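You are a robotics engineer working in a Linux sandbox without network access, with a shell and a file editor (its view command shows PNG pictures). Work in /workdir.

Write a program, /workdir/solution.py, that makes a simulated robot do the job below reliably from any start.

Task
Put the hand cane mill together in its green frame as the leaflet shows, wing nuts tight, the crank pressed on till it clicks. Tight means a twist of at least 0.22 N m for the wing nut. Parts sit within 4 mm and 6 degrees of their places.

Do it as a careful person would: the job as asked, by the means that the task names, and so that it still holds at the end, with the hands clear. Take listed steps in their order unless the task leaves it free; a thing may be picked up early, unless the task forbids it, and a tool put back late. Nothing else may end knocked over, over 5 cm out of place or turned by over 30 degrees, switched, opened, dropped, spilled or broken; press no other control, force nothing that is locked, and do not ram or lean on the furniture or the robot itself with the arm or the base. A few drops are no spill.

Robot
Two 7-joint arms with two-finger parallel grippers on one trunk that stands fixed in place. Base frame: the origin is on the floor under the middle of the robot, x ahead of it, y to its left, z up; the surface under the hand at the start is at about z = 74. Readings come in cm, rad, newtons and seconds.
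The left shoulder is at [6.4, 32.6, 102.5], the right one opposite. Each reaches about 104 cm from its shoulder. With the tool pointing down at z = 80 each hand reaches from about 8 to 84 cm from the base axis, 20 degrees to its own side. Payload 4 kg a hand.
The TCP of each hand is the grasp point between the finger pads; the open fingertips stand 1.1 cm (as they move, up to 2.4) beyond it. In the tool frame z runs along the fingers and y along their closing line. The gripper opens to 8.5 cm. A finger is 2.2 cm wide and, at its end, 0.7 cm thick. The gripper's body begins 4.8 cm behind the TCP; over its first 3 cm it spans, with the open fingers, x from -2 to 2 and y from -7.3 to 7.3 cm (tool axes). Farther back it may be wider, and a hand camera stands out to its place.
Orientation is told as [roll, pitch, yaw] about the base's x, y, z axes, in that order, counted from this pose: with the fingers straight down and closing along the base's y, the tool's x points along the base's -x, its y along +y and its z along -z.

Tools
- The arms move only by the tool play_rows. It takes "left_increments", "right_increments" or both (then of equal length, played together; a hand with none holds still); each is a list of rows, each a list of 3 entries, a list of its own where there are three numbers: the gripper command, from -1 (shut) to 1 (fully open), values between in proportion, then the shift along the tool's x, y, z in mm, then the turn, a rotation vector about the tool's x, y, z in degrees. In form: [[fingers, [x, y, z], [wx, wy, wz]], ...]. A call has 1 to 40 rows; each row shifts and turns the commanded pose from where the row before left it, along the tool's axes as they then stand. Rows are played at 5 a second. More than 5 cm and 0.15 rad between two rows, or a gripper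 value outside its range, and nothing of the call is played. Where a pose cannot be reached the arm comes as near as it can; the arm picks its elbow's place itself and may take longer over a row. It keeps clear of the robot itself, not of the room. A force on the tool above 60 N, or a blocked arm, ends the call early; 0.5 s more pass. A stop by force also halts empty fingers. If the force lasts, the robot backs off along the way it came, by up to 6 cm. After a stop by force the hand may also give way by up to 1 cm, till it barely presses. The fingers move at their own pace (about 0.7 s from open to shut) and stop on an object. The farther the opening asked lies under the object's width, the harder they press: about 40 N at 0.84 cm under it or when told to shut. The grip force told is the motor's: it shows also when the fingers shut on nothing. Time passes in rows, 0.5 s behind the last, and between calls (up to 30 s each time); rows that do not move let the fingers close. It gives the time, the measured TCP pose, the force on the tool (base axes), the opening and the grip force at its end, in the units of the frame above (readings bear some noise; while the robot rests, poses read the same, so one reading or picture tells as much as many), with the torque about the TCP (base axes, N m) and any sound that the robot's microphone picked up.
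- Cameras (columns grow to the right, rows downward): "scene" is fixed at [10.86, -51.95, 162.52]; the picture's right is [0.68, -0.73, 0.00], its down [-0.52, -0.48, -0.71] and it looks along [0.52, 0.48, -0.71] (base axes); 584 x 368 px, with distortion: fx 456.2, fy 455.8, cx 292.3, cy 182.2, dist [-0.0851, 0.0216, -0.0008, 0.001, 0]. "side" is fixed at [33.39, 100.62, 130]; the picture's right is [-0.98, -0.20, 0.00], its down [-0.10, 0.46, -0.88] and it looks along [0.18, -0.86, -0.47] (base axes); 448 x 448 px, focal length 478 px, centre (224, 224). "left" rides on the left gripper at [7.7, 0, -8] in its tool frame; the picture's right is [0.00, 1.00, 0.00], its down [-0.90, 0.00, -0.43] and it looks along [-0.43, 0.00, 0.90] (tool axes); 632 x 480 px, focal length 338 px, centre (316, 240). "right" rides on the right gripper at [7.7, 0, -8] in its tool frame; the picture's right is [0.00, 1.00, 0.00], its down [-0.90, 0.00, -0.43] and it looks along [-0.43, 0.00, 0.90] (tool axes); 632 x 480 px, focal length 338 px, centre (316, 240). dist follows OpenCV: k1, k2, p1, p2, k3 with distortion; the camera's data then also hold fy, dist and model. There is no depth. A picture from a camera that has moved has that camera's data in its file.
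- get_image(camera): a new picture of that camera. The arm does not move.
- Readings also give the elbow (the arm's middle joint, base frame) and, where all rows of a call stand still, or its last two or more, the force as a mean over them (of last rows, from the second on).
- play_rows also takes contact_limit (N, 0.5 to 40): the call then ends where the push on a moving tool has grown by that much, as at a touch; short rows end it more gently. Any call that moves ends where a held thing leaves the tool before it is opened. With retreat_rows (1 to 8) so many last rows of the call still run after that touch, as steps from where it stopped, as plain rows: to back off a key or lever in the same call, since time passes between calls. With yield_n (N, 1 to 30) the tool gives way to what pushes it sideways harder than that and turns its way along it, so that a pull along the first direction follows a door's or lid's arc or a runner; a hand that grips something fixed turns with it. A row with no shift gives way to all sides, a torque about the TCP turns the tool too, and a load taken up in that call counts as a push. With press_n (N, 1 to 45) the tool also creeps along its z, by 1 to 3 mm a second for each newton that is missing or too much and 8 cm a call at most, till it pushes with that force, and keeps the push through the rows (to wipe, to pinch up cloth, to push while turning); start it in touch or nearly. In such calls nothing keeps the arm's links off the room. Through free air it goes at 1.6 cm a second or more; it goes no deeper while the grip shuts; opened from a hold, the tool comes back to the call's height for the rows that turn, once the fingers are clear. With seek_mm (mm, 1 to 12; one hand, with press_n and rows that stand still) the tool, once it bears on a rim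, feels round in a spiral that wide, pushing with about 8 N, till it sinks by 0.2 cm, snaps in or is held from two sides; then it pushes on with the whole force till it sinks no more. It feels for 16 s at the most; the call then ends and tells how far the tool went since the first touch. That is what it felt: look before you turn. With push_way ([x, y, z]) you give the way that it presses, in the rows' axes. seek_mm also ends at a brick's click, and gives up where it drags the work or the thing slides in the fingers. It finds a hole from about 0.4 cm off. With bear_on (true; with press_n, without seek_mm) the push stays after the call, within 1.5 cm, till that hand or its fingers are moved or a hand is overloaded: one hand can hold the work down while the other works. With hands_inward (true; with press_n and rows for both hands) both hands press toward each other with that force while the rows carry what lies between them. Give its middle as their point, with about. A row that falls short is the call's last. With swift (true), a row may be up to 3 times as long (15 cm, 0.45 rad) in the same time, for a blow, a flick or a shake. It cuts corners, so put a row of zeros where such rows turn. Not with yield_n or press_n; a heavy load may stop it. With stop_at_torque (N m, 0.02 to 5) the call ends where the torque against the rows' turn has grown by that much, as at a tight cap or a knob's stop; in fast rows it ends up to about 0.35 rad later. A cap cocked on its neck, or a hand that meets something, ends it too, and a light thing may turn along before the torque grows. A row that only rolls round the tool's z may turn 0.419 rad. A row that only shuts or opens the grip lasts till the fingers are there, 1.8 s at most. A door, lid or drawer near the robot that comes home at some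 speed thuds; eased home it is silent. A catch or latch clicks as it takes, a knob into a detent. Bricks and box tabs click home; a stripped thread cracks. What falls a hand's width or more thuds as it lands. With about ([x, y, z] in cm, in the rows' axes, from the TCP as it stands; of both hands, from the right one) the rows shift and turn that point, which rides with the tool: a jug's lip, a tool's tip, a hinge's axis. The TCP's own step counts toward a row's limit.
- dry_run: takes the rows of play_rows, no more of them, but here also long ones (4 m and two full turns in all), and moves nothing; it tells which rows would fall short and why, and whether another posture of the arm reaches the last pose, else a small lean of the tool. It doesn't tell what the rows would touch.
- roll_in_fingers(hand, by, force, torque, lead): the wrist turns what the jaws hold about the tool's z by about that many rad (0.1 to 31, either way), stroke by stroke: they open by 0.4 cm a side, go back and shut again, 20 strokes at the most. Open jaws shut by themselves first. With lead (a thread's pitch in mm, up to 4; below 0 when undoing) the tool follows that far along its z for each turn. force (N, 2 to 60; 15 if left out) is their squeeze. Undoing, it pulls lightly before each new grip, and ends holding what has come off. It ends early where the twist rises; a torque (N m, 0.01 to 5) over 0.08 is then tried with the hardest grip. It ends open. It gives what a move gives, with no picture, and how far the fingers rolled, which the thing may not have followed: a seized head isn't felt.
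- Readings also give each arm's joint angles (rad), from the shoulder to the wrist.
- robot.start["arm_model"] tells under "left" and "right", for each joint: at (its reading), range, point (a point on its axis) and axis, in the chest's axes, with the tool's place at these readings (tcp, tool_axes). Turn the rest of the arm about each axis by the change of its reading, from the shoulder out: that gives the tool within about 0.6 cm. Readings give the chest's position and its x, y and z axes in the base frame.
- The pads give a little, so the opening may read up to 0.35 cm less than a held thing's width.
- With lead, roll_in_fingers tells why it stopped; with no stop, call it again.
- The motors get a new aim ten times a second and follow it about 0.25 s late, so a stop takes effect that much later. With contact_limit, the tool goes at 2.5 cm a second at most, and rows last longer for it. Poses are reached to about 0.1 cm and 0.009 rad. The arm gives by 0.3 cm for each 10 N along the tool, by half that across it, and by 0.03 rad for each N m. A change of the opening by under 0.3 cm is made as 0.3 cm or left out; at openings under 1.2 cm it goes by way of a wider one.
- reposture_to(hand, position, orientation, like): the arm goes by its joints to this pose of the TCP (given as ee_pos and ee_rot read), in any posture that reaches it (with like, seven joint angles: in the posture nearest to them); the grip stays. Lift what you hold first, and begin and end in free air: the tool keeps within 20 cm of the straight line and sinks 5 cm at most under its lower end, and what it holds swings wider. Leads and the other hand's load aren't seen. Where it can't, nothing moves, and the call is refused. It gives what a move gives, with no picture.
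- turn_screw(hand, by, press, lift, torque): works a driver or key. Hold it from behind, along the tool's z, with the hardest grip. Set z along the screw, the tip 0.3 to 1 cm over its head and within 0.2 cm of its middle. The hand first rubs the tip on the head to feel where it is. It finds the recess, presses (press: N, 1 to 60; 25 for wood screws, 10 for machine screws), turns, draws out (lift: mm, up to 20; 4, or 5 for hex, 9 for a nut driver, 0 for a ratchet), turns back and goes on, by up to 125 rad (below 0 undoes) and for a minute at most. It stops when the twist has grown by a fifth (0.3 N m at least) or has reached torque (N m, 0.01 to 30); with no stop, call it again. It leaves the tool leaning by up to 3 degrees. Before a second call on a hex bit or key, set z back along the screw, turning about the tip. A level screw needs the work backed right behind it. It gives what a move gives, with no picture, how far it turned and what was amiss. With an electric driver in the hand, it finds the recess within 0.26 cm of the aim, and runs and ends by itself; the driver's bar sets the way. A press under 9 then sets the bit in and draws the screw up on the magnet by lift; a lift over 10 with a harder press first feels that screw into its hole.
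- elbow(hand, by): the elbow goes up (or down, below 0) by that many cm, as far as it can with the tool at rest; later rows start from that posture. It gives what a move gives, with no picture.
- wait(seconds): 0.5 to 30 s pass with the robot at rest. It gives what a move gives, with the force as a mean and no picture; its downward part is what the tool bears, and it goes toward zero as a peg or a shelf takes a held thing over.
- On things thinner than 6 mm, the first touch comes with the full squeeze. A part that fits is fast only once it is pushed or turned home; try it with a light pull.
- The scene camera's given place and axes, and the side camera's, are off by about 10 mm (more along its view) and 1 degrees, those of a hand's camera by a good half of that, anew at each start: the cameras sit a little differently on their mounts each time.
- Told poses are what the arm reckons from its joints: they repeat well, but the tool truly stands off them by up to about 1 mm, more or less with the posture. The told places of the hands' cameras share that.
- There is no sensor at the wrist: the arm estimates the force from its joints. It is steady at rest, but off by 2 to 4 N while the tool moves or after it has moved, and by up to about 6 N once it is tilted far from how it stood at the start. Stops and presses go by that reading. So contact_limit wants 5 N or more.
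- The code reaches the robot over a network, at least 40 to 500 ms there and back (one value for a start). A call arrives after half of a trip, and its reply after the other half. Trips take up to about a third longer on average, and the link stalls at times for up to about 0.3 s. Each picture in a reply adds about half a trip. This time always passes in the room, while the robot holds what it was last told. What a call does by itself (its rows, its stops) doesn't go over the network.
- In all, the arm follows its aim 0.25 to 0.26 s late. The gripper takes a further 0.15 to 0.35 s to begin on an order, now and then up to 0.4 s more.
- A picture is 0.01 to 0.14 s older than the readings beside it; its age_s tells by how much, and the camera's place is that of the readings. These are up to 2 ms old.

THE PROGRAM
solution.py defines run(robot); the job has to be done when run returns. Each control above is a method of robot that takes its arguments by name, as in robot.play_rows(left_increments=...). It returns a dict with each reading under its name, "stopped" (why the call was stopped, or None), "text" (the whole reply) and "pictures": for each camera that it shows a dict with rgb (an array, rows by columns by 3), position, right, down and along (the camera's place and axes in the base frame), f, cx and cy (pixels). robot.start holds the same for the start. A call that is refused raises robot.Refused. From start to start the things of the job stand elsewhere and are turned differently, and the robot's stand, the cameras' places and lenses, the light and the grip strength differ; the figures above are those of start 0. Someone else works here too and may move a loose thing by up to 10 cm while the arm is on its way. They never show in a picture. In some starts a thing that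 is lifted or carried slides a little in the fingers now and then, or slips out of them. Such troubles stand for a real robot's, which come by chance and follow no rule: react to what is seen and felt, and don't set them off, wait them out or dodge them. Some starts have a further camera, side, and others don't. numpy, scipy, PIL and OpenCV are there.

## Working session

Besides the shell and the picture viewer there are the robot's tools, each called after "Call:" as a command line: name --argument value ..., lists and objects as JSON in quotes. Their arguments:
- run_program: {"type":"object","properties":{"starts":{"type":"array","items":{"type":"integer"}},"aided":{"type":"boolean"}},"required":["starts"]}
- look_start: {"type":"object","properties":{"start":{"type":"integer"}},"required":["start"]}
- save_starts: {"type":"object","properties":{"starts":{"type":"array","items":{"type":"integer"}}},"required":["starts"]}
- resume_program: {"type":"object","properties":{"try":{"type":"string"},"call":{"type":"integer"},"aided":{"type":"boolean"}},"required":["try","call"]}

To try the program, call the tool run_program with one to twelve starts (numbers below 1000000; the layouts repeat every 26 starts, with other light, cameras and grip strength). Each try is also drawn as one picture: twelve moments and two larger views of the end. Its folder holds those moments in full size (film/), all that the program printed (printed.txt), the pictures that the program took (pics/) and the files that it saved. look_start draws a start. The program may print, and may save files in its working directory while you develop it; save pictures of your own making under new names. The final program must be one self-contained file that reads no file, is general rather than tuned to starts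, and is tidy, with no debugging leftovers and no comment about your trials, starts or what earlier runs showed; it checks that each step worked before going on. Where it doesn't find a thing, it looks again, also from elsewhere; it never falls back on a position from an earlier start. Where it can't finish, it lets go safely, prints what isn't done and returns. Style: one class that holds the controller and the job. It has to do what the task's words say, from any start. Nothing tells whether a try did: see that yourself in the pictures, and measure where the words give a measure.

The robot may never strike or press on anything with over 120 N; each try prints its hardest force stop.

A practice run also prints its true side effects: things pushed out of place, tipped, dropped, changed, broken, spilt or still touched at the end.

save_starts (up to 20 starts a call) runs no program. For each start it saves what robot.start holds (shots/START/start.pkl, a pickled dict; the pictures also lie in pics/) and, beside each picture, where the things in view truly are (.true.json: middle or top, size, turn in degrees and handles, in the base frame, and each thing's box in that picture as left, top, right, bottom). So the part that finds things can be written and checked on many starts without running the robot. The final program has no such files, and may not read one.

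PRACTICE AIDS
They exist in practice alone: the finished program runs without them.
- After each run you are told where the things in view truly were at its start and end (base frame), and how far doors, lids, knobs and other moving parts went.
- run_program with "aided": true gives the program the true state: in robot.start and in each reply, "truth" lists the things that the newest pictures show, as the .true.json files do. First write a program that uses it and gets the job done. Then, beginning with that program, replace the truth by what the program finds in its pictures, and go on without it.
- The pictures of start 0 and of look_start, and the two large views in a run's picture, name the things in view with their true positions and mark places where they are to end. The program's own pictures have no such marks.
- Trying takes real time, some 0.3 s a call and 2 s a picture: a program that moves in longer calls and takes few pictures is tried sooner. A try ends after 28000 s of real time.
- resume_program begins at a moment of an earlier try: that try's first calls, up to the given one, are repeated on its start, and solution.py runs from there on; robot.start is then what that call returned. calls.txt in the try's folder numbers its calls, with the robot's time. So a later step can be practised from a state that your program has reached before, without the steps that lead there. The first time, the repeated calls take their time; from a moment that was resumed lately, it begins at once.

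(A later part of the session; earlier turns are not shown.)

```bash
cd /workdir; ls; wc -l src/*.py exp/*.py
```

```text
__pycache__
build.sh
det.py
dev.sh
exp
lab.py
old
ov.py
pics
plantest.py
runs
shots
solution.py
src
start0
tmp
tools_ba.py
tools_fit.py
tools_g.py
tools_m.py
tools_r.py
   72 src/a_head.py
  102 src/b_model.py
  125 src/c_shapes.py
   99 src/d_see.py
  100 src/e_find.py
  115 src/f_arm.py
  124 src/g_kinds.py
  128 src/h_move.py
  147 src/i_sight.py
   82 src/j_plan.py
   94 src/k_skills.py
   44 src/l_job.py
   81 exp/dev.py
   18 exp/e1.py
   19 exp/e2.py
   31 exp/e3.py
   17 exp/e4.py
   59 exp/e5.py
   18 exp/e6.py
   31 exp/e7.py
   84 exp/kin.py
   49 exp/lib0.py
   10 exp/main.py
   63 exp/pm.py
   44 exp/probe.py
 1756 total
```

```bash
cd /workdir; cat src/a_head.py src/b_model.py src/c_shapes.py
```

```text
"""Puts the hand cane mill together, in the order of its leaflet.

Every part has a model made of convex solids. The hand cameras are calibrated on the frame, parts are
found by fitting the edges of their models to the pictures, and the same models keep the hands clear.
Lengths are in cm, poses are 4 x 4 matrices.
"""
import functools
import itertools
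from types import SimpleNamespace as Record

import cv2
import numpy as np
from scipy.spatial import ConvexHull
from scipy.spatial.transform import Rotation

X, Y, Z = np.eye(3)


# ---------------------------------------------------------------- poses

def pose(at=(0, 0, 0), rot=None):
    out = np.eye(4)
    out[:3, 3] = at
    if rot is not None:
        out[:3, :3] = rot
    return out


def shift(x=0.0, y=0.0, z=0.0):
    return pose((x, y, z))


def turn(axis, degrees):
    return pose(rot=Rotation.from_rotvec(np.radians(degrees) * np.asarray(axis, float)).as_matrix())


def twist(v):
    """The pose for a shift and a rotation vector."""
    return pose(v[:3], Rotation.from_rotvec(v[3:6]).as_matrix())


def untwist(T):
    return np.r_[T[:3, 3], Rotation.from_matrix(T[:3, :3]).as_rotvec()]


def inv(T):
    return pose(-T[:3, :3].T @ T[:3, 3], T[:3, :3].T)


def place(T, points):
    return np.asarray(points) @ T[:3, :3].T + T[:3, 3]


def moved(T, by):
    """T shifted along the base's axes."""
    return pose(by) @ T


def apart(A, B):
    """Distance and angle (degrees) between two poses."""
    v = untwist(inv(A) @ B)
    return np.linalg.norm(v[:3]), np.degrees(np.linalg.norm(v[3:]))


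def between(A, B, share):
    v = untwist(inv(A) @ B)
    return A @ twist(v * share)


def unit(v):
    return v / np.maximum(np.linalg.norm(v, axis=-1, keepdims=True), 1e-9)



# ---------------------------------------------------------------- solids and their edges

def box(xs, ys, zs):
    return np.array(list(itertools.product(xs, ys, zs)), float)


def prism(axis, ends, outline):
    """A convex outline, given in the other two axes, drawn out along an axis (0, 1 or 2)."""
    return np.vstack([np.insert(np.array(outline, float), axis, end, axis=1) for end in ends])


def circle(axis, level, at, radius, sides=24):
    angles = (np.arange(sides) + 0.5) * 2 * np.pi / sides
    return prism(axis, [level], np.array(at) + radius * np.c_[np.cos(angles), np.sin(angles)])


def rod(axis, at, *stations, sides=24):
    """A round solid from its (level, radius) stations."""
    return np.vstack([circle(axis, level, at, radius, sides) for level, radius in stations])


def both(axis, *solids):
    """The solids and their mirror images."""
    return [solid * np.where(np.arange(3) == axis, sign, 1) for solid in solids for sign in (1, -1)]


def make_model(solids, outlines=(), step=0.25):
    """A union of convex solids, with points along its edges and along outlines drawn on it."""
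    planes, edges = [], []
    for solid in solids:
        hull = ConvexHull(solid)
        faces = hull.equations
        planes.append(faces[np.unique(faces.round(4) + 0.0, axis=0, return_index=True)[1]])
        for face, k in np.argwhere(hull.neighbors > np.arange(len(faces))[:, None]):
            normals = faces[[face, hull.neighbors[face, k]], :3]
            if normals[0] @ normals[1] < 0.9999:
                edges.append(np.r_[solid[np.delete(hull.simplices[face], k)], normals])
    for outline in outlines:
        edges += [np.r_[[a, b], np.zeros((2, 3))] for a, b in zip(outline, np.roll(outline, 1, axis=0))]
    corners, edges = np.vstack(solids), np.array(edges)
    model = Record(solids=solids, corners=corners, low=corners.min(0), high=corners.max(0),
                   planes=np.vstack(planes).astype(np.float32), starts=np.cumsum([0] + [len(p) for p in planes[:-1]]))
    model.middle = (model.low + model.high) / 2
    model.radius = np.linalg.norm(corners - model.middle, axis=1).max()

    spans = edges[:, 1] - edges[:, 0]
    counts = np.ceil(np.linalg.norm(spans, axis=1) / step).astype(int)
    edge = np.repeat(np.arange(len(edges)), counts)
    steps, sides = (spans / counts[:, None])[edge], edges[edge, 2:]
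    points = edges[edge, 0] + steps * np.concatenate([np.arange(n) + 0.5 for n in counts])[:, None]
    across = np.cross(unit(steps), sides[:, 0])
    filled = np.mean([distance(model, points + 0.02 * (np.cos(a) * sides[:, 0] + np.sin(a) * across)) < 1e-4
                      for a in (np.arange(12) + 0.5) * np.pi / 6], axis=0)
    smooth = (sides[:, 0] * sides[:, 1]).sum(1) > 0.85
    keep = ~sides.any((1, 2)) | np.where(smooth, filled < 0.6, (np.abs(filled - 0.5) > 0.05) & (filled < 0.9))
    model.points, model.steps, model.sides, model.smooth = points[keep], steps[keep], sides[keep], smooth[keep]
    probes = np.r_[corners, points[filled < 0.7]]
    model.probes = probes[np.unique(np.round(probes / 0.3), axis=0, return_index=True)[1]]
    return model


def distance(model, points):
    """How far the points lie outside the model, at least; below zero inside."""
    heights = model.planes[:, :3] @ points.astype(np.float32).T + model.planes[:, 3:]
    ends = np.r_[model.starts[1:], len(heights)]
    return np.min([heights[a:b].max(0) for a, b in zip(model.starts, ends)], axis=0)


def gap(a, A, b, B, enough=2.0):
    """The room between two models at the poses A and B, up to what is enough."""
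    between_them = inv(B) @ A
    if np.linalg.norm(place(between_them, a.middle) - b.middle) > a.radius + b.radius + enough:
        return enough
    for one, other, T in ((a, b, between_them), (b, a, inv(between_them))):
        points = place(T, one.probes)
        points = points[((points > other.low - enough) & (points < other.high + enough)).all(1)]
        if len(points):
            enough = min(enough, float(distance(other, points).min()))
    return enough


def hides(model, points, eye, grow=-0.02):
    """Which points the model hides from the eye."""
    hidden = np.zeros(len(points), bool)
    near = np.linalg.norm(np.cross(unit(points - eye), model.middle - eye), axis=1) < model.radius + max(grow, 0)
    if near.any():
        at_point = points[near].astype(np.float32) @ model.planes[:, :3].T + (model.planes[:, 3] - np.float32(grow))
        drop = at_point - (model.planes[:, :3] @ eye + model.planes[:, 3] - grow).astype(np.float32)
        crossing = at_point / np.where(np.abs(drop) < 1e-6, np.float32(1e-6), drop)
        enter = np.maximum.reduceat(np.where(drop > -1e-6, crossing, 0), model.starts, axis=1)
        leave = np.minimum.reduceat(np.where(drop > -1e-6, 1, crossing), model.starts, axis=1)
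        hidden[near] = (np.maximum(enter, 0) < np.minimum(leave, 1)).any(1)
    return hidden


def visible(model, eye):
    """The edge points in sight of the eye, which is given in the model's axes."""
    facing = np.einsum("nij,nj->ni", model.sides, eye - model.points)
    seen = np.flatnonzero(np.where(model.smooth, facing[:, 0] * facing[:, 1] < 0, facing.max(1) >= 0))
    return seen[~hides(model, model.points[seen], eye)]


# ---------------------------------------------------------------- the shapes of the hand and of the mill

FULL_OPEN = 8.52
STUDS = ((1.9, 5.6), (-1.9, -5.6))


def fingertip(width):
    """How far the fingertips stand beyond the TCP at an opening."""
    return np.sqrt(5.75 ** 2 - (width / 2 - 0.57) ** 2) - 3.3


@functools.lru_cache(maxsize=64)
def hand_model(width):
    """The hand at an opening, in the tool's axes: as a whole, and its fingers alone."""
    def link(half, *joints):
        return np.vstack([rod(0, at, (-half, 0.6), (half, 0.6), sides=8) for at in joints])

    y, tip = width / 2, fingertip(width)
    swing = np.arctan2(tip + 3.3, y - 0.57) - 0.99
    knuckle, heel = (3.06 + 3.17 * np.cos(swing), -8.35 + 3.17 * np.sin(swing)), (y + 2.55, tip - 5.1)
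    fingers = both(1, box((-1.1, 1.1), (y, y + 0.72), (tip - 3.75, tip)),
                   np.r_[box((-0.8, 0.8), (y + 0.7, y + 1.3), (tip - 0.6,)), link(1.3, (y + 0.8, tip - 4.45), heel)],
                   link(1.95, (y + 0.8, tip - 4.45), (1.32, -7.75)), link(1.2, heel, knuckle, (3.06, -8.35)))
    body = [np.r_[box((-2, 2), (-2, 2), (-4.8,)), box((-2, 2), (-3.8, 3.8), (-7.8,))],
            np.r_[box((-2, 2), (-3.8, 3.8), (-7.8,)), rod(2, (0, 0), (-10, 3.9), (-14, 3.9), sides=12)],
            box((6.3, 9.7), (-1.4, 1.4), (-11.5, -7.8)), prism(1, (-1, 1), [(3, -11.5), (3, -13), (8, -12), (7, -10)]),
            box((3, 8), (-4.6, 4.6), (-16.5, -13.8)), box((-5.6, -3), (-1.7, 1.7), (-11.8, -7.9)),
            rod(2, (0, 0), (-14, 4.6), (-22, 4.6), (-27, 6.5), (-36, 6.5), sides=8)]
    return Record(whole=make_model(fingers + body, step=0.5), fingers=make_model(fingers, step=0.5))


def pads_model():
    """The finger pads of the open hand, as its camera sees them."""
    y, tip = FULL_OPEN / 2, fingertip(FULL_OPEN)
    outline = [(side * x, tip - z) for side in (1, -1) for x, z in ((1.08, 3.68), (1.08, 0.5), (0.93, 0.17), (0.6, 0))]
    pad = [(x, face, z) for x, z in outline for face in (y + 0.07 + 0.065 * x, y + 0.65)]
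    return make_model(both(1, np.array(pad)), step=0.15)


def frame_model():
    cheek = (5.0, 6.2)
    post = np.r_[box((1.1, 2.7), cheek, (6.7, 16.1)), box((1.3, 2.7), (5.2, 6.0), (16.4,))]
    return make_model(
        [box((-9.2, 6.8), (-7.97, 7.97), (0, 0.9)), box((-8.2, -7.8), (-4.3, 4.3), (0.9, 1.43)),
         box((5.4, 5.8), (-4.3, 4.3), (0.9, 1.43)), box((-3.29, 3.29), (6.2, 11.39), (4.4, 5.02))]
        + both(1, box((-8.2, 5.8), (4.3, 4.7), (0.9, 1.43)), box((-1.2, 1.2), (7.97, 10.2), (0, 0.45)),
               prism(1, cheek, [(-5, 0.9), (5, 0.9), (2.7, 6.7), (-2.7, 6.7)]),
               prism(1, cheek, [(-2.7, 7.1), (-2.7, 9.9), (-6.8, 9.9), (-6.8, 9.3)]),
               rod(2, (-4.2, 5.6), (9.9, 0.35), (11.28, 0.35), (11.5, 0.19), sides=16),
               box((-0.62, 0.62), (4.55, 6.65), (6.7, 7.8)),
               *both(0, post, box((0.62, 1.5), (4.55, 6.65), (6.7, 8.41))))
        + both(0, rod(2, (1.9, 10.2), (5.02, 0.35), (6.69, 0.35), (6.91, 0.19), sides=16))
        + [rod(2, stud, (16.4, 0.29), (18.55, 0.29), sides=16) for stud in STUDS])


def pan_model():
    def corner(a, b):
        return [(a, 0), (a, b - 0.6), (a - 0.18, b - 0.18), (a - 0.6, b), (0, b)]

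    outer, inner = corner(6.48, 4.18), corner(6.34, 4.04)
    walls = [prism(2, (0, 3.12), outer[i:i + 2] + inner[i:i + 2]) for i in range(4)]
    return make_model(both(0, *both(1, *walls, prism(2, (0, 0.14), inner + [(0, 0)]))))


def strainer_model():
    return make_model([box((-5.88, 5.88), (-3.59, 3.59), (0, 0.12))]
                      + both(0, box((5.88, 6.03), (-3.59, 3.59), (0, 1.1)), box((5.88, 6.03), (-1.4, 1.4), (1.1, 2.7)))
                      + both(1, box((-6.03, 6.03), (3.59, 3.77), (0, 1.1)), box((-6.03, 6.03), (3.77, 4.43), (0.95, 1.1))))


def roller_model(long):
    collar = [rod(1, (0, 0), (-7.9, 0.87), (-7.3, 0.87))] if long else []
    return make_model([rod(1, (0, 0), (-4.41, 2.03), (4.41, 2.03)), rod(1, (0, 0), (7.21, 2.5), (8.21, 2.5)),
                       rod(1, (0, 0), (-9.5 if long else -6.79, 0.59), (8.42, 0.59), sides=16)] + collar)


def block_model(height, grooves):
    arc = np.linspace(0, np.pi, 7)
    xs, zs = 0.62 * np.cos(arc), 0.62 * np.sin(arc)
    tops = height - zs * (grooves - 1)
    slices = [prism(1, (-1.05, 1.05), [(xs[k], z[k]) for k in (i, i + 1) for z in (zs, tops)]) for i in range(6)]
    return make_model(slices + both(0, box((0.62, 1.06), (-1.05, 1.05), (0, height)),
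                                    *both(1, box((1.06, 1.5), (0.655, 1.05), (0, height)))), step=0.15)


def guard_model():
    return make_model([box((-3.09, 3.09), (-0.27, 0.03), (0, 11.04)), box((-2.81, 2.81), (-2.1, -0.27), (10.76, 11.04)),
                       box((-3.09, 3.09), (0.03, 2.17), (0, 0.43)), box((-0.21, 0.21), (0.03, 1.97), (7.2, 11.0))]
                      + both(0, box((2.81, 3.09), (-2.1, -0.27), (0, 11.04))),
                      both(0, circle(2, 0.43, (1.9, 1.19), 0.43, 16)))


def bridge_model():
    return make_model([box((-2.69, 2.69), (-6.6, 6.6), (0, 0.79)), box((-0.52, 0.52), (-2.12, 2.12), (0.79, 2.47))],
                      [circle(2, 0.79, stud, 0.39, 16) for stud in STUDS])


def chute_model():
    return make_model([box((0.3, 2.85), (-6.59, 6.59), (0, 0.16)), box((-2.81, 0.3), (-2.96, 2.96), (0, 0.16))]
                      + both(1, box((-2.81, 2.85), (2.75, 2.96), (0.16, 2.0))),
                      both(1, circle(2, 0.16, (1.58, 5.6), 0.45, 16)))


def nut_model():
    wing = prism(1, (-0.15, 0.15), [(0.7, 0.24), (1.3, 0.6), (1.7, 1.5), (1.5, 2.1), (0.9, 2.0), (0.5, 1.1)])
    return make_model([rod(2, (0, 0), (0, 0.85), (1.1, 0.64))] + both(0, wing),
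                      [circle(2, 0, (0, 0), 0.42, 16), circle(2, 1.1, (0, 0), 0.34, 16)], step=0.12)


def crank_model():
    return make_model([rod(1, (0, 0), (-2.4, 1.2), (0, 1.2)), box((0, 8.5), (-2.34, -1.75), (-0.66, 0.66)),
                       rod(1, (8.5, 0), (-8.6, 0.89), (-8.2, 1.17), (-2.0, 1.17), (-1.6, 0.89))],
                      [circle(1, 0, (0, 0), 0.76)])


def rest_model():
    """The wooden rest of the rollers; their axes lie at x = +-4.1, z = 3.53."""
    stops = [box((x - 0.21, x + 0.21), (5.1, 6.1), (2.9, 3.7)) for x in (3.05, 5.15)]
    return make_model([box((-6.8, 6.8), (-7, 7), (0, 0.5))] + both(1, box((-6, 6), (5.1, 6.1), (0.5, 2.9)), *both(0, *stops)))


def leaflet_model():
    return make_model([prism(1, (-21.07, 21.07), [(0, 0.4), (0, 0), (15.2, 26.6), (19, 0)])], step=0.7)
```

```bash
cd /workdir; cat src/d_see.py src/e_find.py src/f_arm.py
```

```text
# ---------------------------------------------------------------- pictures

def make_view(rgb, focal, centre, **more):
    """A hand camera's picture with the strength and the direction of its edges."""
    level = cv2.GaussianBlur(np.log(rgb.astype(np.float32) + 40), (0, 0), 0.7)
    dx, dy = (cv2.Scharr(level, -1, *order, scale=1 / 32) for order in ((1, 0), (0, 1)))
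    field = np.dstack([(dx * dx - dy * dy).mean(2), (2 * dx * dy).mean(2)])
    strength = np.linalg.norm(field, axis=2) ** 0.5
    return Record(rgb=rgb, focal=focal, centre=np.array(centre) - 0.5, size=np.array(rgb.shape[1::-1]),
                  edges=field / (strength[..., None] + 1e-6),
                  floor=max(2.0 * float(np.percentile(strength, 35)), 0.005), **more)


def pixels_of(view, points):
    """Where points in the camera's axes show."""
    return points[..., :2] / np.maximum(points[..., 2:], 0.5) * view.focal + view.centre


def in_picture(view, points, border=3):
    pixels = pixels_of(view, points)
    return ((pixels > border) & (pixels < view.size - 1 - border)).all(-1) & (points[..., 2] > 1)


def edge_peaks(view, pixels, normals, reach, count=4):
    """Offsets and weights of the strongest edges that cross each normal within reach."""
    if not len(pixels):
        return np.zeros((2, 0, count))
    offsets = np.arange(-reach - 1, reach + 1.01, 0.5)
    grid = (pixels[:, None] + offsets[:, None] * normals[:, None]).astype(np.float32)
    along = np.c_[-normals[:, 1], normals[:, 0]].astype(np.float32)[:, None]
    field = sum(cv2.remap(view.edges, grid + k * along, None, cv2.INTER_CUBIC) for k in (-1, 0, 1)) / 3
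    double = np.c_[normals[:, 0] ** 2 - normals[:, 1] ** 2, 2 * normals[:, 0] * normals[:, 1]]
    profile = np.einsum("nsk,nk->ns", field, double)
    before, here, after = profile[:, :-2], profile[:, 1:-1], profile[:, 2:]
    aligned = here > 0.75 * np.linalg.norm(field, axis=2)[:, 1:-1]
    height = np.where((here > before) & (here >= after) & (here > view.floor) & aligned, here, 0)
    exact = offsets[1:-1] + 0.25 * (after - before) / np.maximum(2 * here - before - after, 1e-6)
    nearby = cv2.dilate(height, np.ones((1, 11)))
    weight = height / (height + 2.5 * view.floor) * (height / (nearby + 1e-6))
    best = np.argsort(-weight, axis=1)[:, :count]
    return np.take_along_axis(exact, best, 1).clip(-99, 99), np.take_along_axis(weight, best, 1)


def sight_of(view, model, T, blockers, reach):
    """The edges of a model at the pose T in the camera, paired with edges of the picture near them."""
    seen = visible(model, inv(T)[:3, 3])
    points = place(T, model.points[seen])
    keep = in_picture(view, points)
    for other, S, grow in blockers:
        back = inv(S)
        keep[keep] = ~hides(other, place(back, points[keep]), back[:3, 3], grow)
    seen, points = seen[keep], points[keep]
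    start = pixels_of(view, points)
    steps = pixels_of(view, points + model.steps[seen] @ T[:3, :3].T) - start
    normals = unit(np.c_[-steps[:, 1], steps[:, 0]])
    offsets, weights = edge_peaks(view, start, normals, reach)
    return Record(view=view, points=model.points[seen], start=start, normals=normals, offsets=offsets,
                  weights=weights, length=np.linalg.norm(steps, axis=1))


def misses(sight, points, spread):
    """Each point's distance from its edge, and how much it counts."""
    gaps = ((pixels_of(sight.view, points) - sight.start) * sight.normals).sum(1)[:, None] - sight.offsets
    likely = sight.weights * np.exp(-0.5 * (gaps / spread) ** 2)
    total = likely.sum(1)
    return (likely * gaps).sum(1) / (total + 1e-9), total / (total + 0.25)


def fit_edges(scene, sigmas, reaches=(10, 5, 3), start=None):
    """Finds the unknowns that lay the models' edges onto those of the pictures.

    scene(x) lists (view, model, its pose in the camera, blockers); sigmas tell how far from zero each
    unknown may be. Returns the unknowns, and for each entry the matched and the visible edge length.
    """
    sigmas = np.asarray(sigmas, float)
    x = np.zeros(len(sigmas)) if start is None else np.array(start, float)
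    for reach in reaches:
        entries = scene(x)
        sights = [sight_of(*entry, reach) for entry in entries]
        poses = np.array([entry[2] for entry in entries])
        rates = np.array([[entry[2] for entry in scene(x + 1e-5 * e)] for e in np.eye(len(x))])
        rates, origin = (rates - poses)[:, :, :3] / 1e-5, x
        for spread in np.geomspace(0.6 * reach, 0.22 * reach, 6):
            normal, pull = np.diag(sigmas ** -2), x / sigmas ** 2
            for k, sight in enumerate(sights):
                extended = np.c_[sight.points, np.ones(len(sight.points))]
                points = extended @ (poses[k, :3] + np.tensordot(x - origin, rates[:, k], 1)).T
                miss, trust = misses(sight, points, spread)
                flat = sight.normals * (sight.view.focal / points[:, 2:])
                slopes = np.c_[flat, -(flat * points[:, :2]).sum(1) / points[:, 2]]
                jacobian = (slopes[:, :, None] * extended[:, None]).reshape(-1, 12) @ rates[:, k].reshape(-1, 12).T
                weighted = jacobian.T * (trust * sight.length / (8 * max(spread, 0.7) ** 2))
                normal, pull = normal + weighted @ jacobian, pull + weighted @ miss
            x = x - 1.3 * np.linalg.solve(normal, pull)
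    support = [(sight.length @ np.minimum(1.3 * misses(sight, place(entry[2], sight.points), 0.9)[1], 1),
                sight.length.sum()) for sight, entry in zip(sights, scene(x))]
    return x, np.array(support)


# ---------------------------------------------------------------- searching the table

BINS, SAMPLES = 8, 56


def silhouette(view, model, T):
    """Which pixels a model at the pose T in the camera covers."""
    mask = np.zeros(view.size[::-1], np.uint8)
    for solid in model.solids:
        points = place(T, solid)
        if points[:, 2].max() > 1:
            cv2.fillConvexPoly(mask, cv2.convexHull(pixels_of(view, points).round().astype(np.int32)), 1)
    return mask


def grown(image, radius):
    return cv2.dilate(image, cv2.getStructuringElement(cv2.MORPH_ELLIPSE, (2 * radius + 1, 2 * radius + 1)))


def responses(view, covered, radius):
    """For each direction and pixel, how surely an edge lies near; nothing where the picture is covered."""
    strength = np.linalg.norm(view.edges, axis=2)
    maps = np.zeros((BINS, view.size[1] + 2, view.size[0] + 2), np.float32)
    for k, angle in enumerate(np.arange(BINS) * 2 * np.pi / BINS):
        along = view.edges @ np.float32([np.cos(angle), np.sin(angle)])
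        sure = (along - view.floor).clip(0) / (np.abs(along) + 2 * view.floor) * (along > 0.8 * strength) * ~covered
        near = cv2.GaussianBlur(grown(sure, radius - 1), (0, 0), 0.5 * radius)
        maps[k, 1:-1, 1:-1] = (near - 0.6 * cv2.blur(near, (8 * radius, 8 * radius)) - 0.12) * ~covered
    return maps


def outline_table(model, rest):
    """Edge points and their directions as seen from each height and side, for a model lying at rest."""
    table = np.zeros((7, 24, 2, SAMPLES, 3), np.float32)
    for slope, side in np.ndindex(table.shape[:2]):
        way = place(turn(Z, 15 * side) @ turn(Y, 11 * slope + 4), Z)
        seen = visible(model, place(inv(rest), 35 * way + place(rest, model.middle)))
        steps = model.steps[seen] @ rest[:3, :3].T
        run = np.cumsum(np.linalg.norm(np.cross(steps, way), axis=1))
        picks = np.searchsorted(run, (np.arange(SAMPLES) + 0.5) / SAMPLES * run[-1])
        table[slope, side] = place(rest, model.points[seen[picks]]), steps[picks]
    return table


def match_outlines(view, maps, table, spots, yaws, height):
    """How well the outlines match at each spot (they lie close together) and yaw (degrees)."""
    back = inv(view.camera).astype(np.float32)
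    middle = spots.mean(0)
    way = unit(view.camera[:3, 3] - middle - height * Z)
    slope = int(np.clip(round((np.degrees(np.arccos(way[2])) - 4) / 11), 0, 6))
    sides = np.round((np.degrees(np.arctan2(way[1], way[0])) - yaws) / 15).astype(int) % 24
    turned = back[:3, :3] @ Rotation.from_euler("z", yaws[:, None], degrees=True).as_matrix().astype(np.float32)
    points, steps = np.moveaxis(table[slope, sides] @ turned.transpose(0, 2, 1)[:, None], 1, 0)
    here = points + place(back, middle)
    du, dv = np.moveaxis(pixels_of(view, here + steps) - pixels_of(view, here), -1, 0)
    bins = np.round(np.arctan2(-du, dv) * BINS / np.pi).astype(np.int32) % BINS
    x, y, z = (points[..., k] + place(back, spots.astype(np.float32))[:, k, None, None] for k in range(3))
    scale = np.float32(view.focal) / z.clip(0.5)
    u, v = ((w * scale + np.float32(centre + 1.5)).clip(0, size + 1).astype(np.int32)
            for w, centre, size in zip((x, y), view.centre, view.size))
    return maps.ravel().take((bins * maps.shape[1] + v) * maps.shape[2] + u).mean(2)


def search(views, covers, kind, lie, low, high, level, count=5):
    """The likeliest poses of a kind of thing in one of its lies, between two corners of the table."""
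    step = float(np.clip(kind.model.radius / 7, 0.4, 1.2))
    yaws = np.linspace(0, lie.period, int(np.radians(lie.period) * kind.model.radius / step) + 1, endpoint=False)
    if lie.table is None:
        lie.table = outline_table(kind.model, lie.pose)
    height = place(lie.pose, kind.model.middle)[2]
    middle = np.r_[(np.array(low) + high) / 2, level]
    maps, busy = [], []
    for view, covered in zip(views, covers):
        scale = view.focal / max(min(np.linalg.norm(view.camera[:3, 3] - middle), 38), 15)
        maps.append(responses(view, covered, max(round(0.55 * step * scale), 2)))
        busy.append(grown(np.uint8(maps[-1].max(0)[1:-1, 1:-1] > 0.2), round(0.5 * kind.model.radius * scale)) > 0)
    found = []
    for x, y in itertools.product(*(np.arange(a, b, 8 * step) for a, b in zip(low, high))):
        spots = box(x + step * np.arange(8), y + step * np.arange(8), (level,))
        votes, seeing = np.zeros(len(spots)), []
        for k, view in enumerate(views):
            points = place(inv(view.camera), spots + height * Z)
            u, v = pixels_of(view, points).astype(int).clip(0, view.size - 1).T
            seen = in_picture(view, points) & ~covers[k][v, u]
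            votes += seen * np.where(busy[k][v, u], 1, -2)
            seeing += [k] * int(seen.any())
        spots = spots[votes > 0]
        if len(spots):
            scores = sum(match_outlines(views[k], maps[k], lie.table, spots, yaws, height) for k in seeing)
            for _ in range(2):
                i, j = np.unravel_index(scores.argmax(), scores.shape)
                found.append((scores[i, j] / len(seeing) ** 0.6, pose(spots[i]) @ turn(Z, yaws[j]) @ lie.pose))
                scores[:, np.abs((yaws - yaws[j] + lie.period / 2) % lie.period - lie.period / 2) < 25] = -9
    best = []
    for _, T in sorted(found, key=lambda entry: -entry[0]):
        if len(best) < count and all(d > 2.5 * step or a > 20 for d, a in (apart(T, other) for other in best)):
            best.append(T)
    return best


# ---------------------------------------------------------------- the arms

DOWN = turn(Y, 180)
MOUNT = pose((7.707, 0, -7.94)) @ turn(Y, -25.52) @ turn(Z, 90)
SWIVELS = np.radians(np.arange(-30, 76, 15))


def make_arm(name, joints, chest):
    """An arm's measures, taken from its model with all joints turned back to zero."""
    T, points, axes = chest, [], []
    for at, point, axis in zip(joints["at"], joints["point"], unit(np.array(joints["axis"]))):
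        points.append(place(T, point))
        axes.append(T[:3, :3] @ axis)
        T = T @ pose(point) @ turn(axis, -np.degrees(at)) @ inv(pose(point))
    tool = T @ pose(joints["tcp"], Rotation.from_matrix(np.transpose(joints["tool_axes"])).as_matrix())
    upper, fore, hand = np.diff([points[1][2], points[3][2], points[5][2], tool[2, 3]])
    return Record(name=name, side=np.sign(axes[0][2]), shoulder=np.r_[points[0][:2], points[1][2]], upper=upper,
                  fore=fore, hand=hand, upright=tool[:3, :3], limits=np.array(joints["range"]).T,
                  mount=MOUNT, opening=FULL_OPEN, held=None, grip=None, parked=False)


def bend(axes, way):
    """Turns axes about their z and then their y till z points along the way: both angles and the new axes."""
    x, y, z = np.moveaxis(np.einsum("...ji,...j->...i", axes, way), -1, 0)
    spin, lean = np.arctan2(y, x), np.arccos(z.clip(-1, 1))
    across = np.einsum("...ij,...j->...i", axes, np.stack([-np.sin(spin), np.cos(spin), 0 * x], -1))
    return spin, lean, np.stack([np.cross(across, way), across, way], -1)


def postures(arm, poses):
    """For each pose the joint angles at several places of the elbow and wrist, and how awkward each is."""
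    poses = np.asarray(poses)[:, None]
    reach = poses[..., :3, 3] - arm.hand * poses[..., :3, 2] - arm.shoulder
    span, way = np.linalg.norm(reach, axis=-1, keepdims=True), unit(reach)
    along = ((arm.upper ** 2 - arm.fore ** 2 + span ** 2) / (2 * span)).clip(-arm.upper, arm.upper)
    up = unit(Z - way * way[..., 2:])
    outward = np.cos(SWIVELS)[:, None] * up + arm.side * np.sin(SWIVELS)[:, None] * np.cross(way, up)
    elbow = along * way + np.sqrt(arm.upper ** 2 - along ** 2) * outward
    q1, q2, axes = bend(np.eye(3), unit(elbow))
    q3, q4, axes = bend(axes, unit(reach - elbow))
    backward = np.abs(q1) + np.abs(q3) > np.pi
    q1, q2, q3 = q1 + np.pi * backward, np.where(backward, -q2, q2), q3 + np.pi * backward
    q5, q6, axes = bend(axes, poses[..., :3, 2] + 0 * elbow)
    rolled = np.swapaxes(axes, -1, -2) @ poses[..., :3, :3] @ arm.upright.T
    q7 = np.arctan2(rolled[..., 1, 0], rolled[..., 0, 0])
    angles = np.concatenate([np.stack([q1, q2, -q3, q4, -q5, q6, -q7], -1),
                             np.stack([q1, q2, -q3, q4, np.pi - q5, -q6, np.pi - q7], -1)], 1)
    angles = (angles * np.resize((arm.side, 1), 7) + np.pi) % (2 * np.pi) - np.pi
    margin = np.minimum(angles - arm.limits[0], arm.limits[1] - angles).min(-1)
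    stretch = span[..., 0] - arm.upper - arm.fore
    cramped = (16 - reach[..., 0]).clip(0)
    cost = (4 * (0.3 - margin).clip(0) + 3 * (0.45 - np.abs(angles[..., 5])).clip(0) + 0.05 * (stretch + 6).clip(0) ** 2
            + 0.5 * np.abs(np.tile(SWIVELS, 2) - 0.45) + 0.3 * np.abs(angles[..., 4]) + 0.1 * cramped
            + 0.5 * (angles[..., 5] < 0) + 0.5 * (np.abs(angles[..., 6]) - 2).clip(0))
    return angles, np.where((margin < 0.05) | (stretch > -0.3), np.inf, cost)


def posture_for(arm, T):
    """The most comfortable joint angles at a pose."""
    angles, cost = postures(arm, [T])
    return angles[0, cost.argmin()]


def reaches(arm, poses):
    return np.isfinite(postures(arm, poses)[1].min(1))


def leaning(lean, toward, roll):
    """A tool that leans from the vertical toward an azimuth; at roll 0 its camera is on that side."""
    return turn(Z, toward) @ turn(Y, 180 - lean) @ turn(Z, 180 + roll)


def looking(tool, target, distance):
    """The tool, shifted so that its camera looks at the target from a distance."""
    camera = tool @ MOUNT
    return moved(tool, target - camera[:3, 3] - distance * camera[:3, 2])


def drawn_in(arm, T):
    """T, brought toward the shoulder at its height till it is well within reach."""
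    reach = T[:3, 3] - arm.hand * T[:3, 2] - arm.shoulder
    allowed = np.sqrt(max((arm.upper + arm.fore - 2) ** 2 - reach[2] ** 2, 0))
    return moved(T, np.r_[unit(reach[:2]) * min(allowed - np.linalg.norm(reach[:2]), 0), 0])


def sweep(A, B, winding=0, pace=None):
    """Poses from A to B, with so many further whole turns about the tool's z.

    They lie a pace apart; with no pace they are set for a brisk move that starts and ends softly.
    """
    axis = np.cross(A[:3, 2], B[:3, 2])
    swing = np.degrees(np.arctan2(np.linalg.norm(axis), A[:3, 2] @ B[:3, 2]))
    left = inv(turn(unit(axis), swing) @ A) @ B
    roll = np.degrees(np.arctan2(left[1, 0], left[0, 0])) + 360 * winding
    length = apart(A, B)[0]
    count = int(max(length / pace if pace else max(length / 3, length ** 0.5), np.hypot(swing, roll) / 5.4)) + 1
    shares = np.arange(1, count + 1) / count
    return [pose(A[:3, 3] + share * (B - A)[:3, 3], (turn(unit(axis), share * swing) @ A @ turn(Z, share * roll))[:3, :3])
            for share in (shares if pace else shares ** 2 * (3 - 2 * shares))]


def through(poses, pace=None):
    return [T for A, B in zip(poses, poses[1:]) for T in sweep(A, B, 0, pace)]


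def rows_for(start, poses, opening):
    steps = [untwist(inv(A) @ B) for A, B in zip([start] + poses, poses)]
    return [[2 * opening / FULL_OPEN - 1, (10 * step[:3]).tolist(), np.degrees(step[3:]).tolist()] for step in steps]


def unwinds(arm, poses):
    """Whether the last joint would have to pass its end on the way through the poses."""
    return bool((np.abs(np.diff(postures(arm, poses)[0][:, len(SWIVELS) // 2, 6])) > np.pi).any())
```

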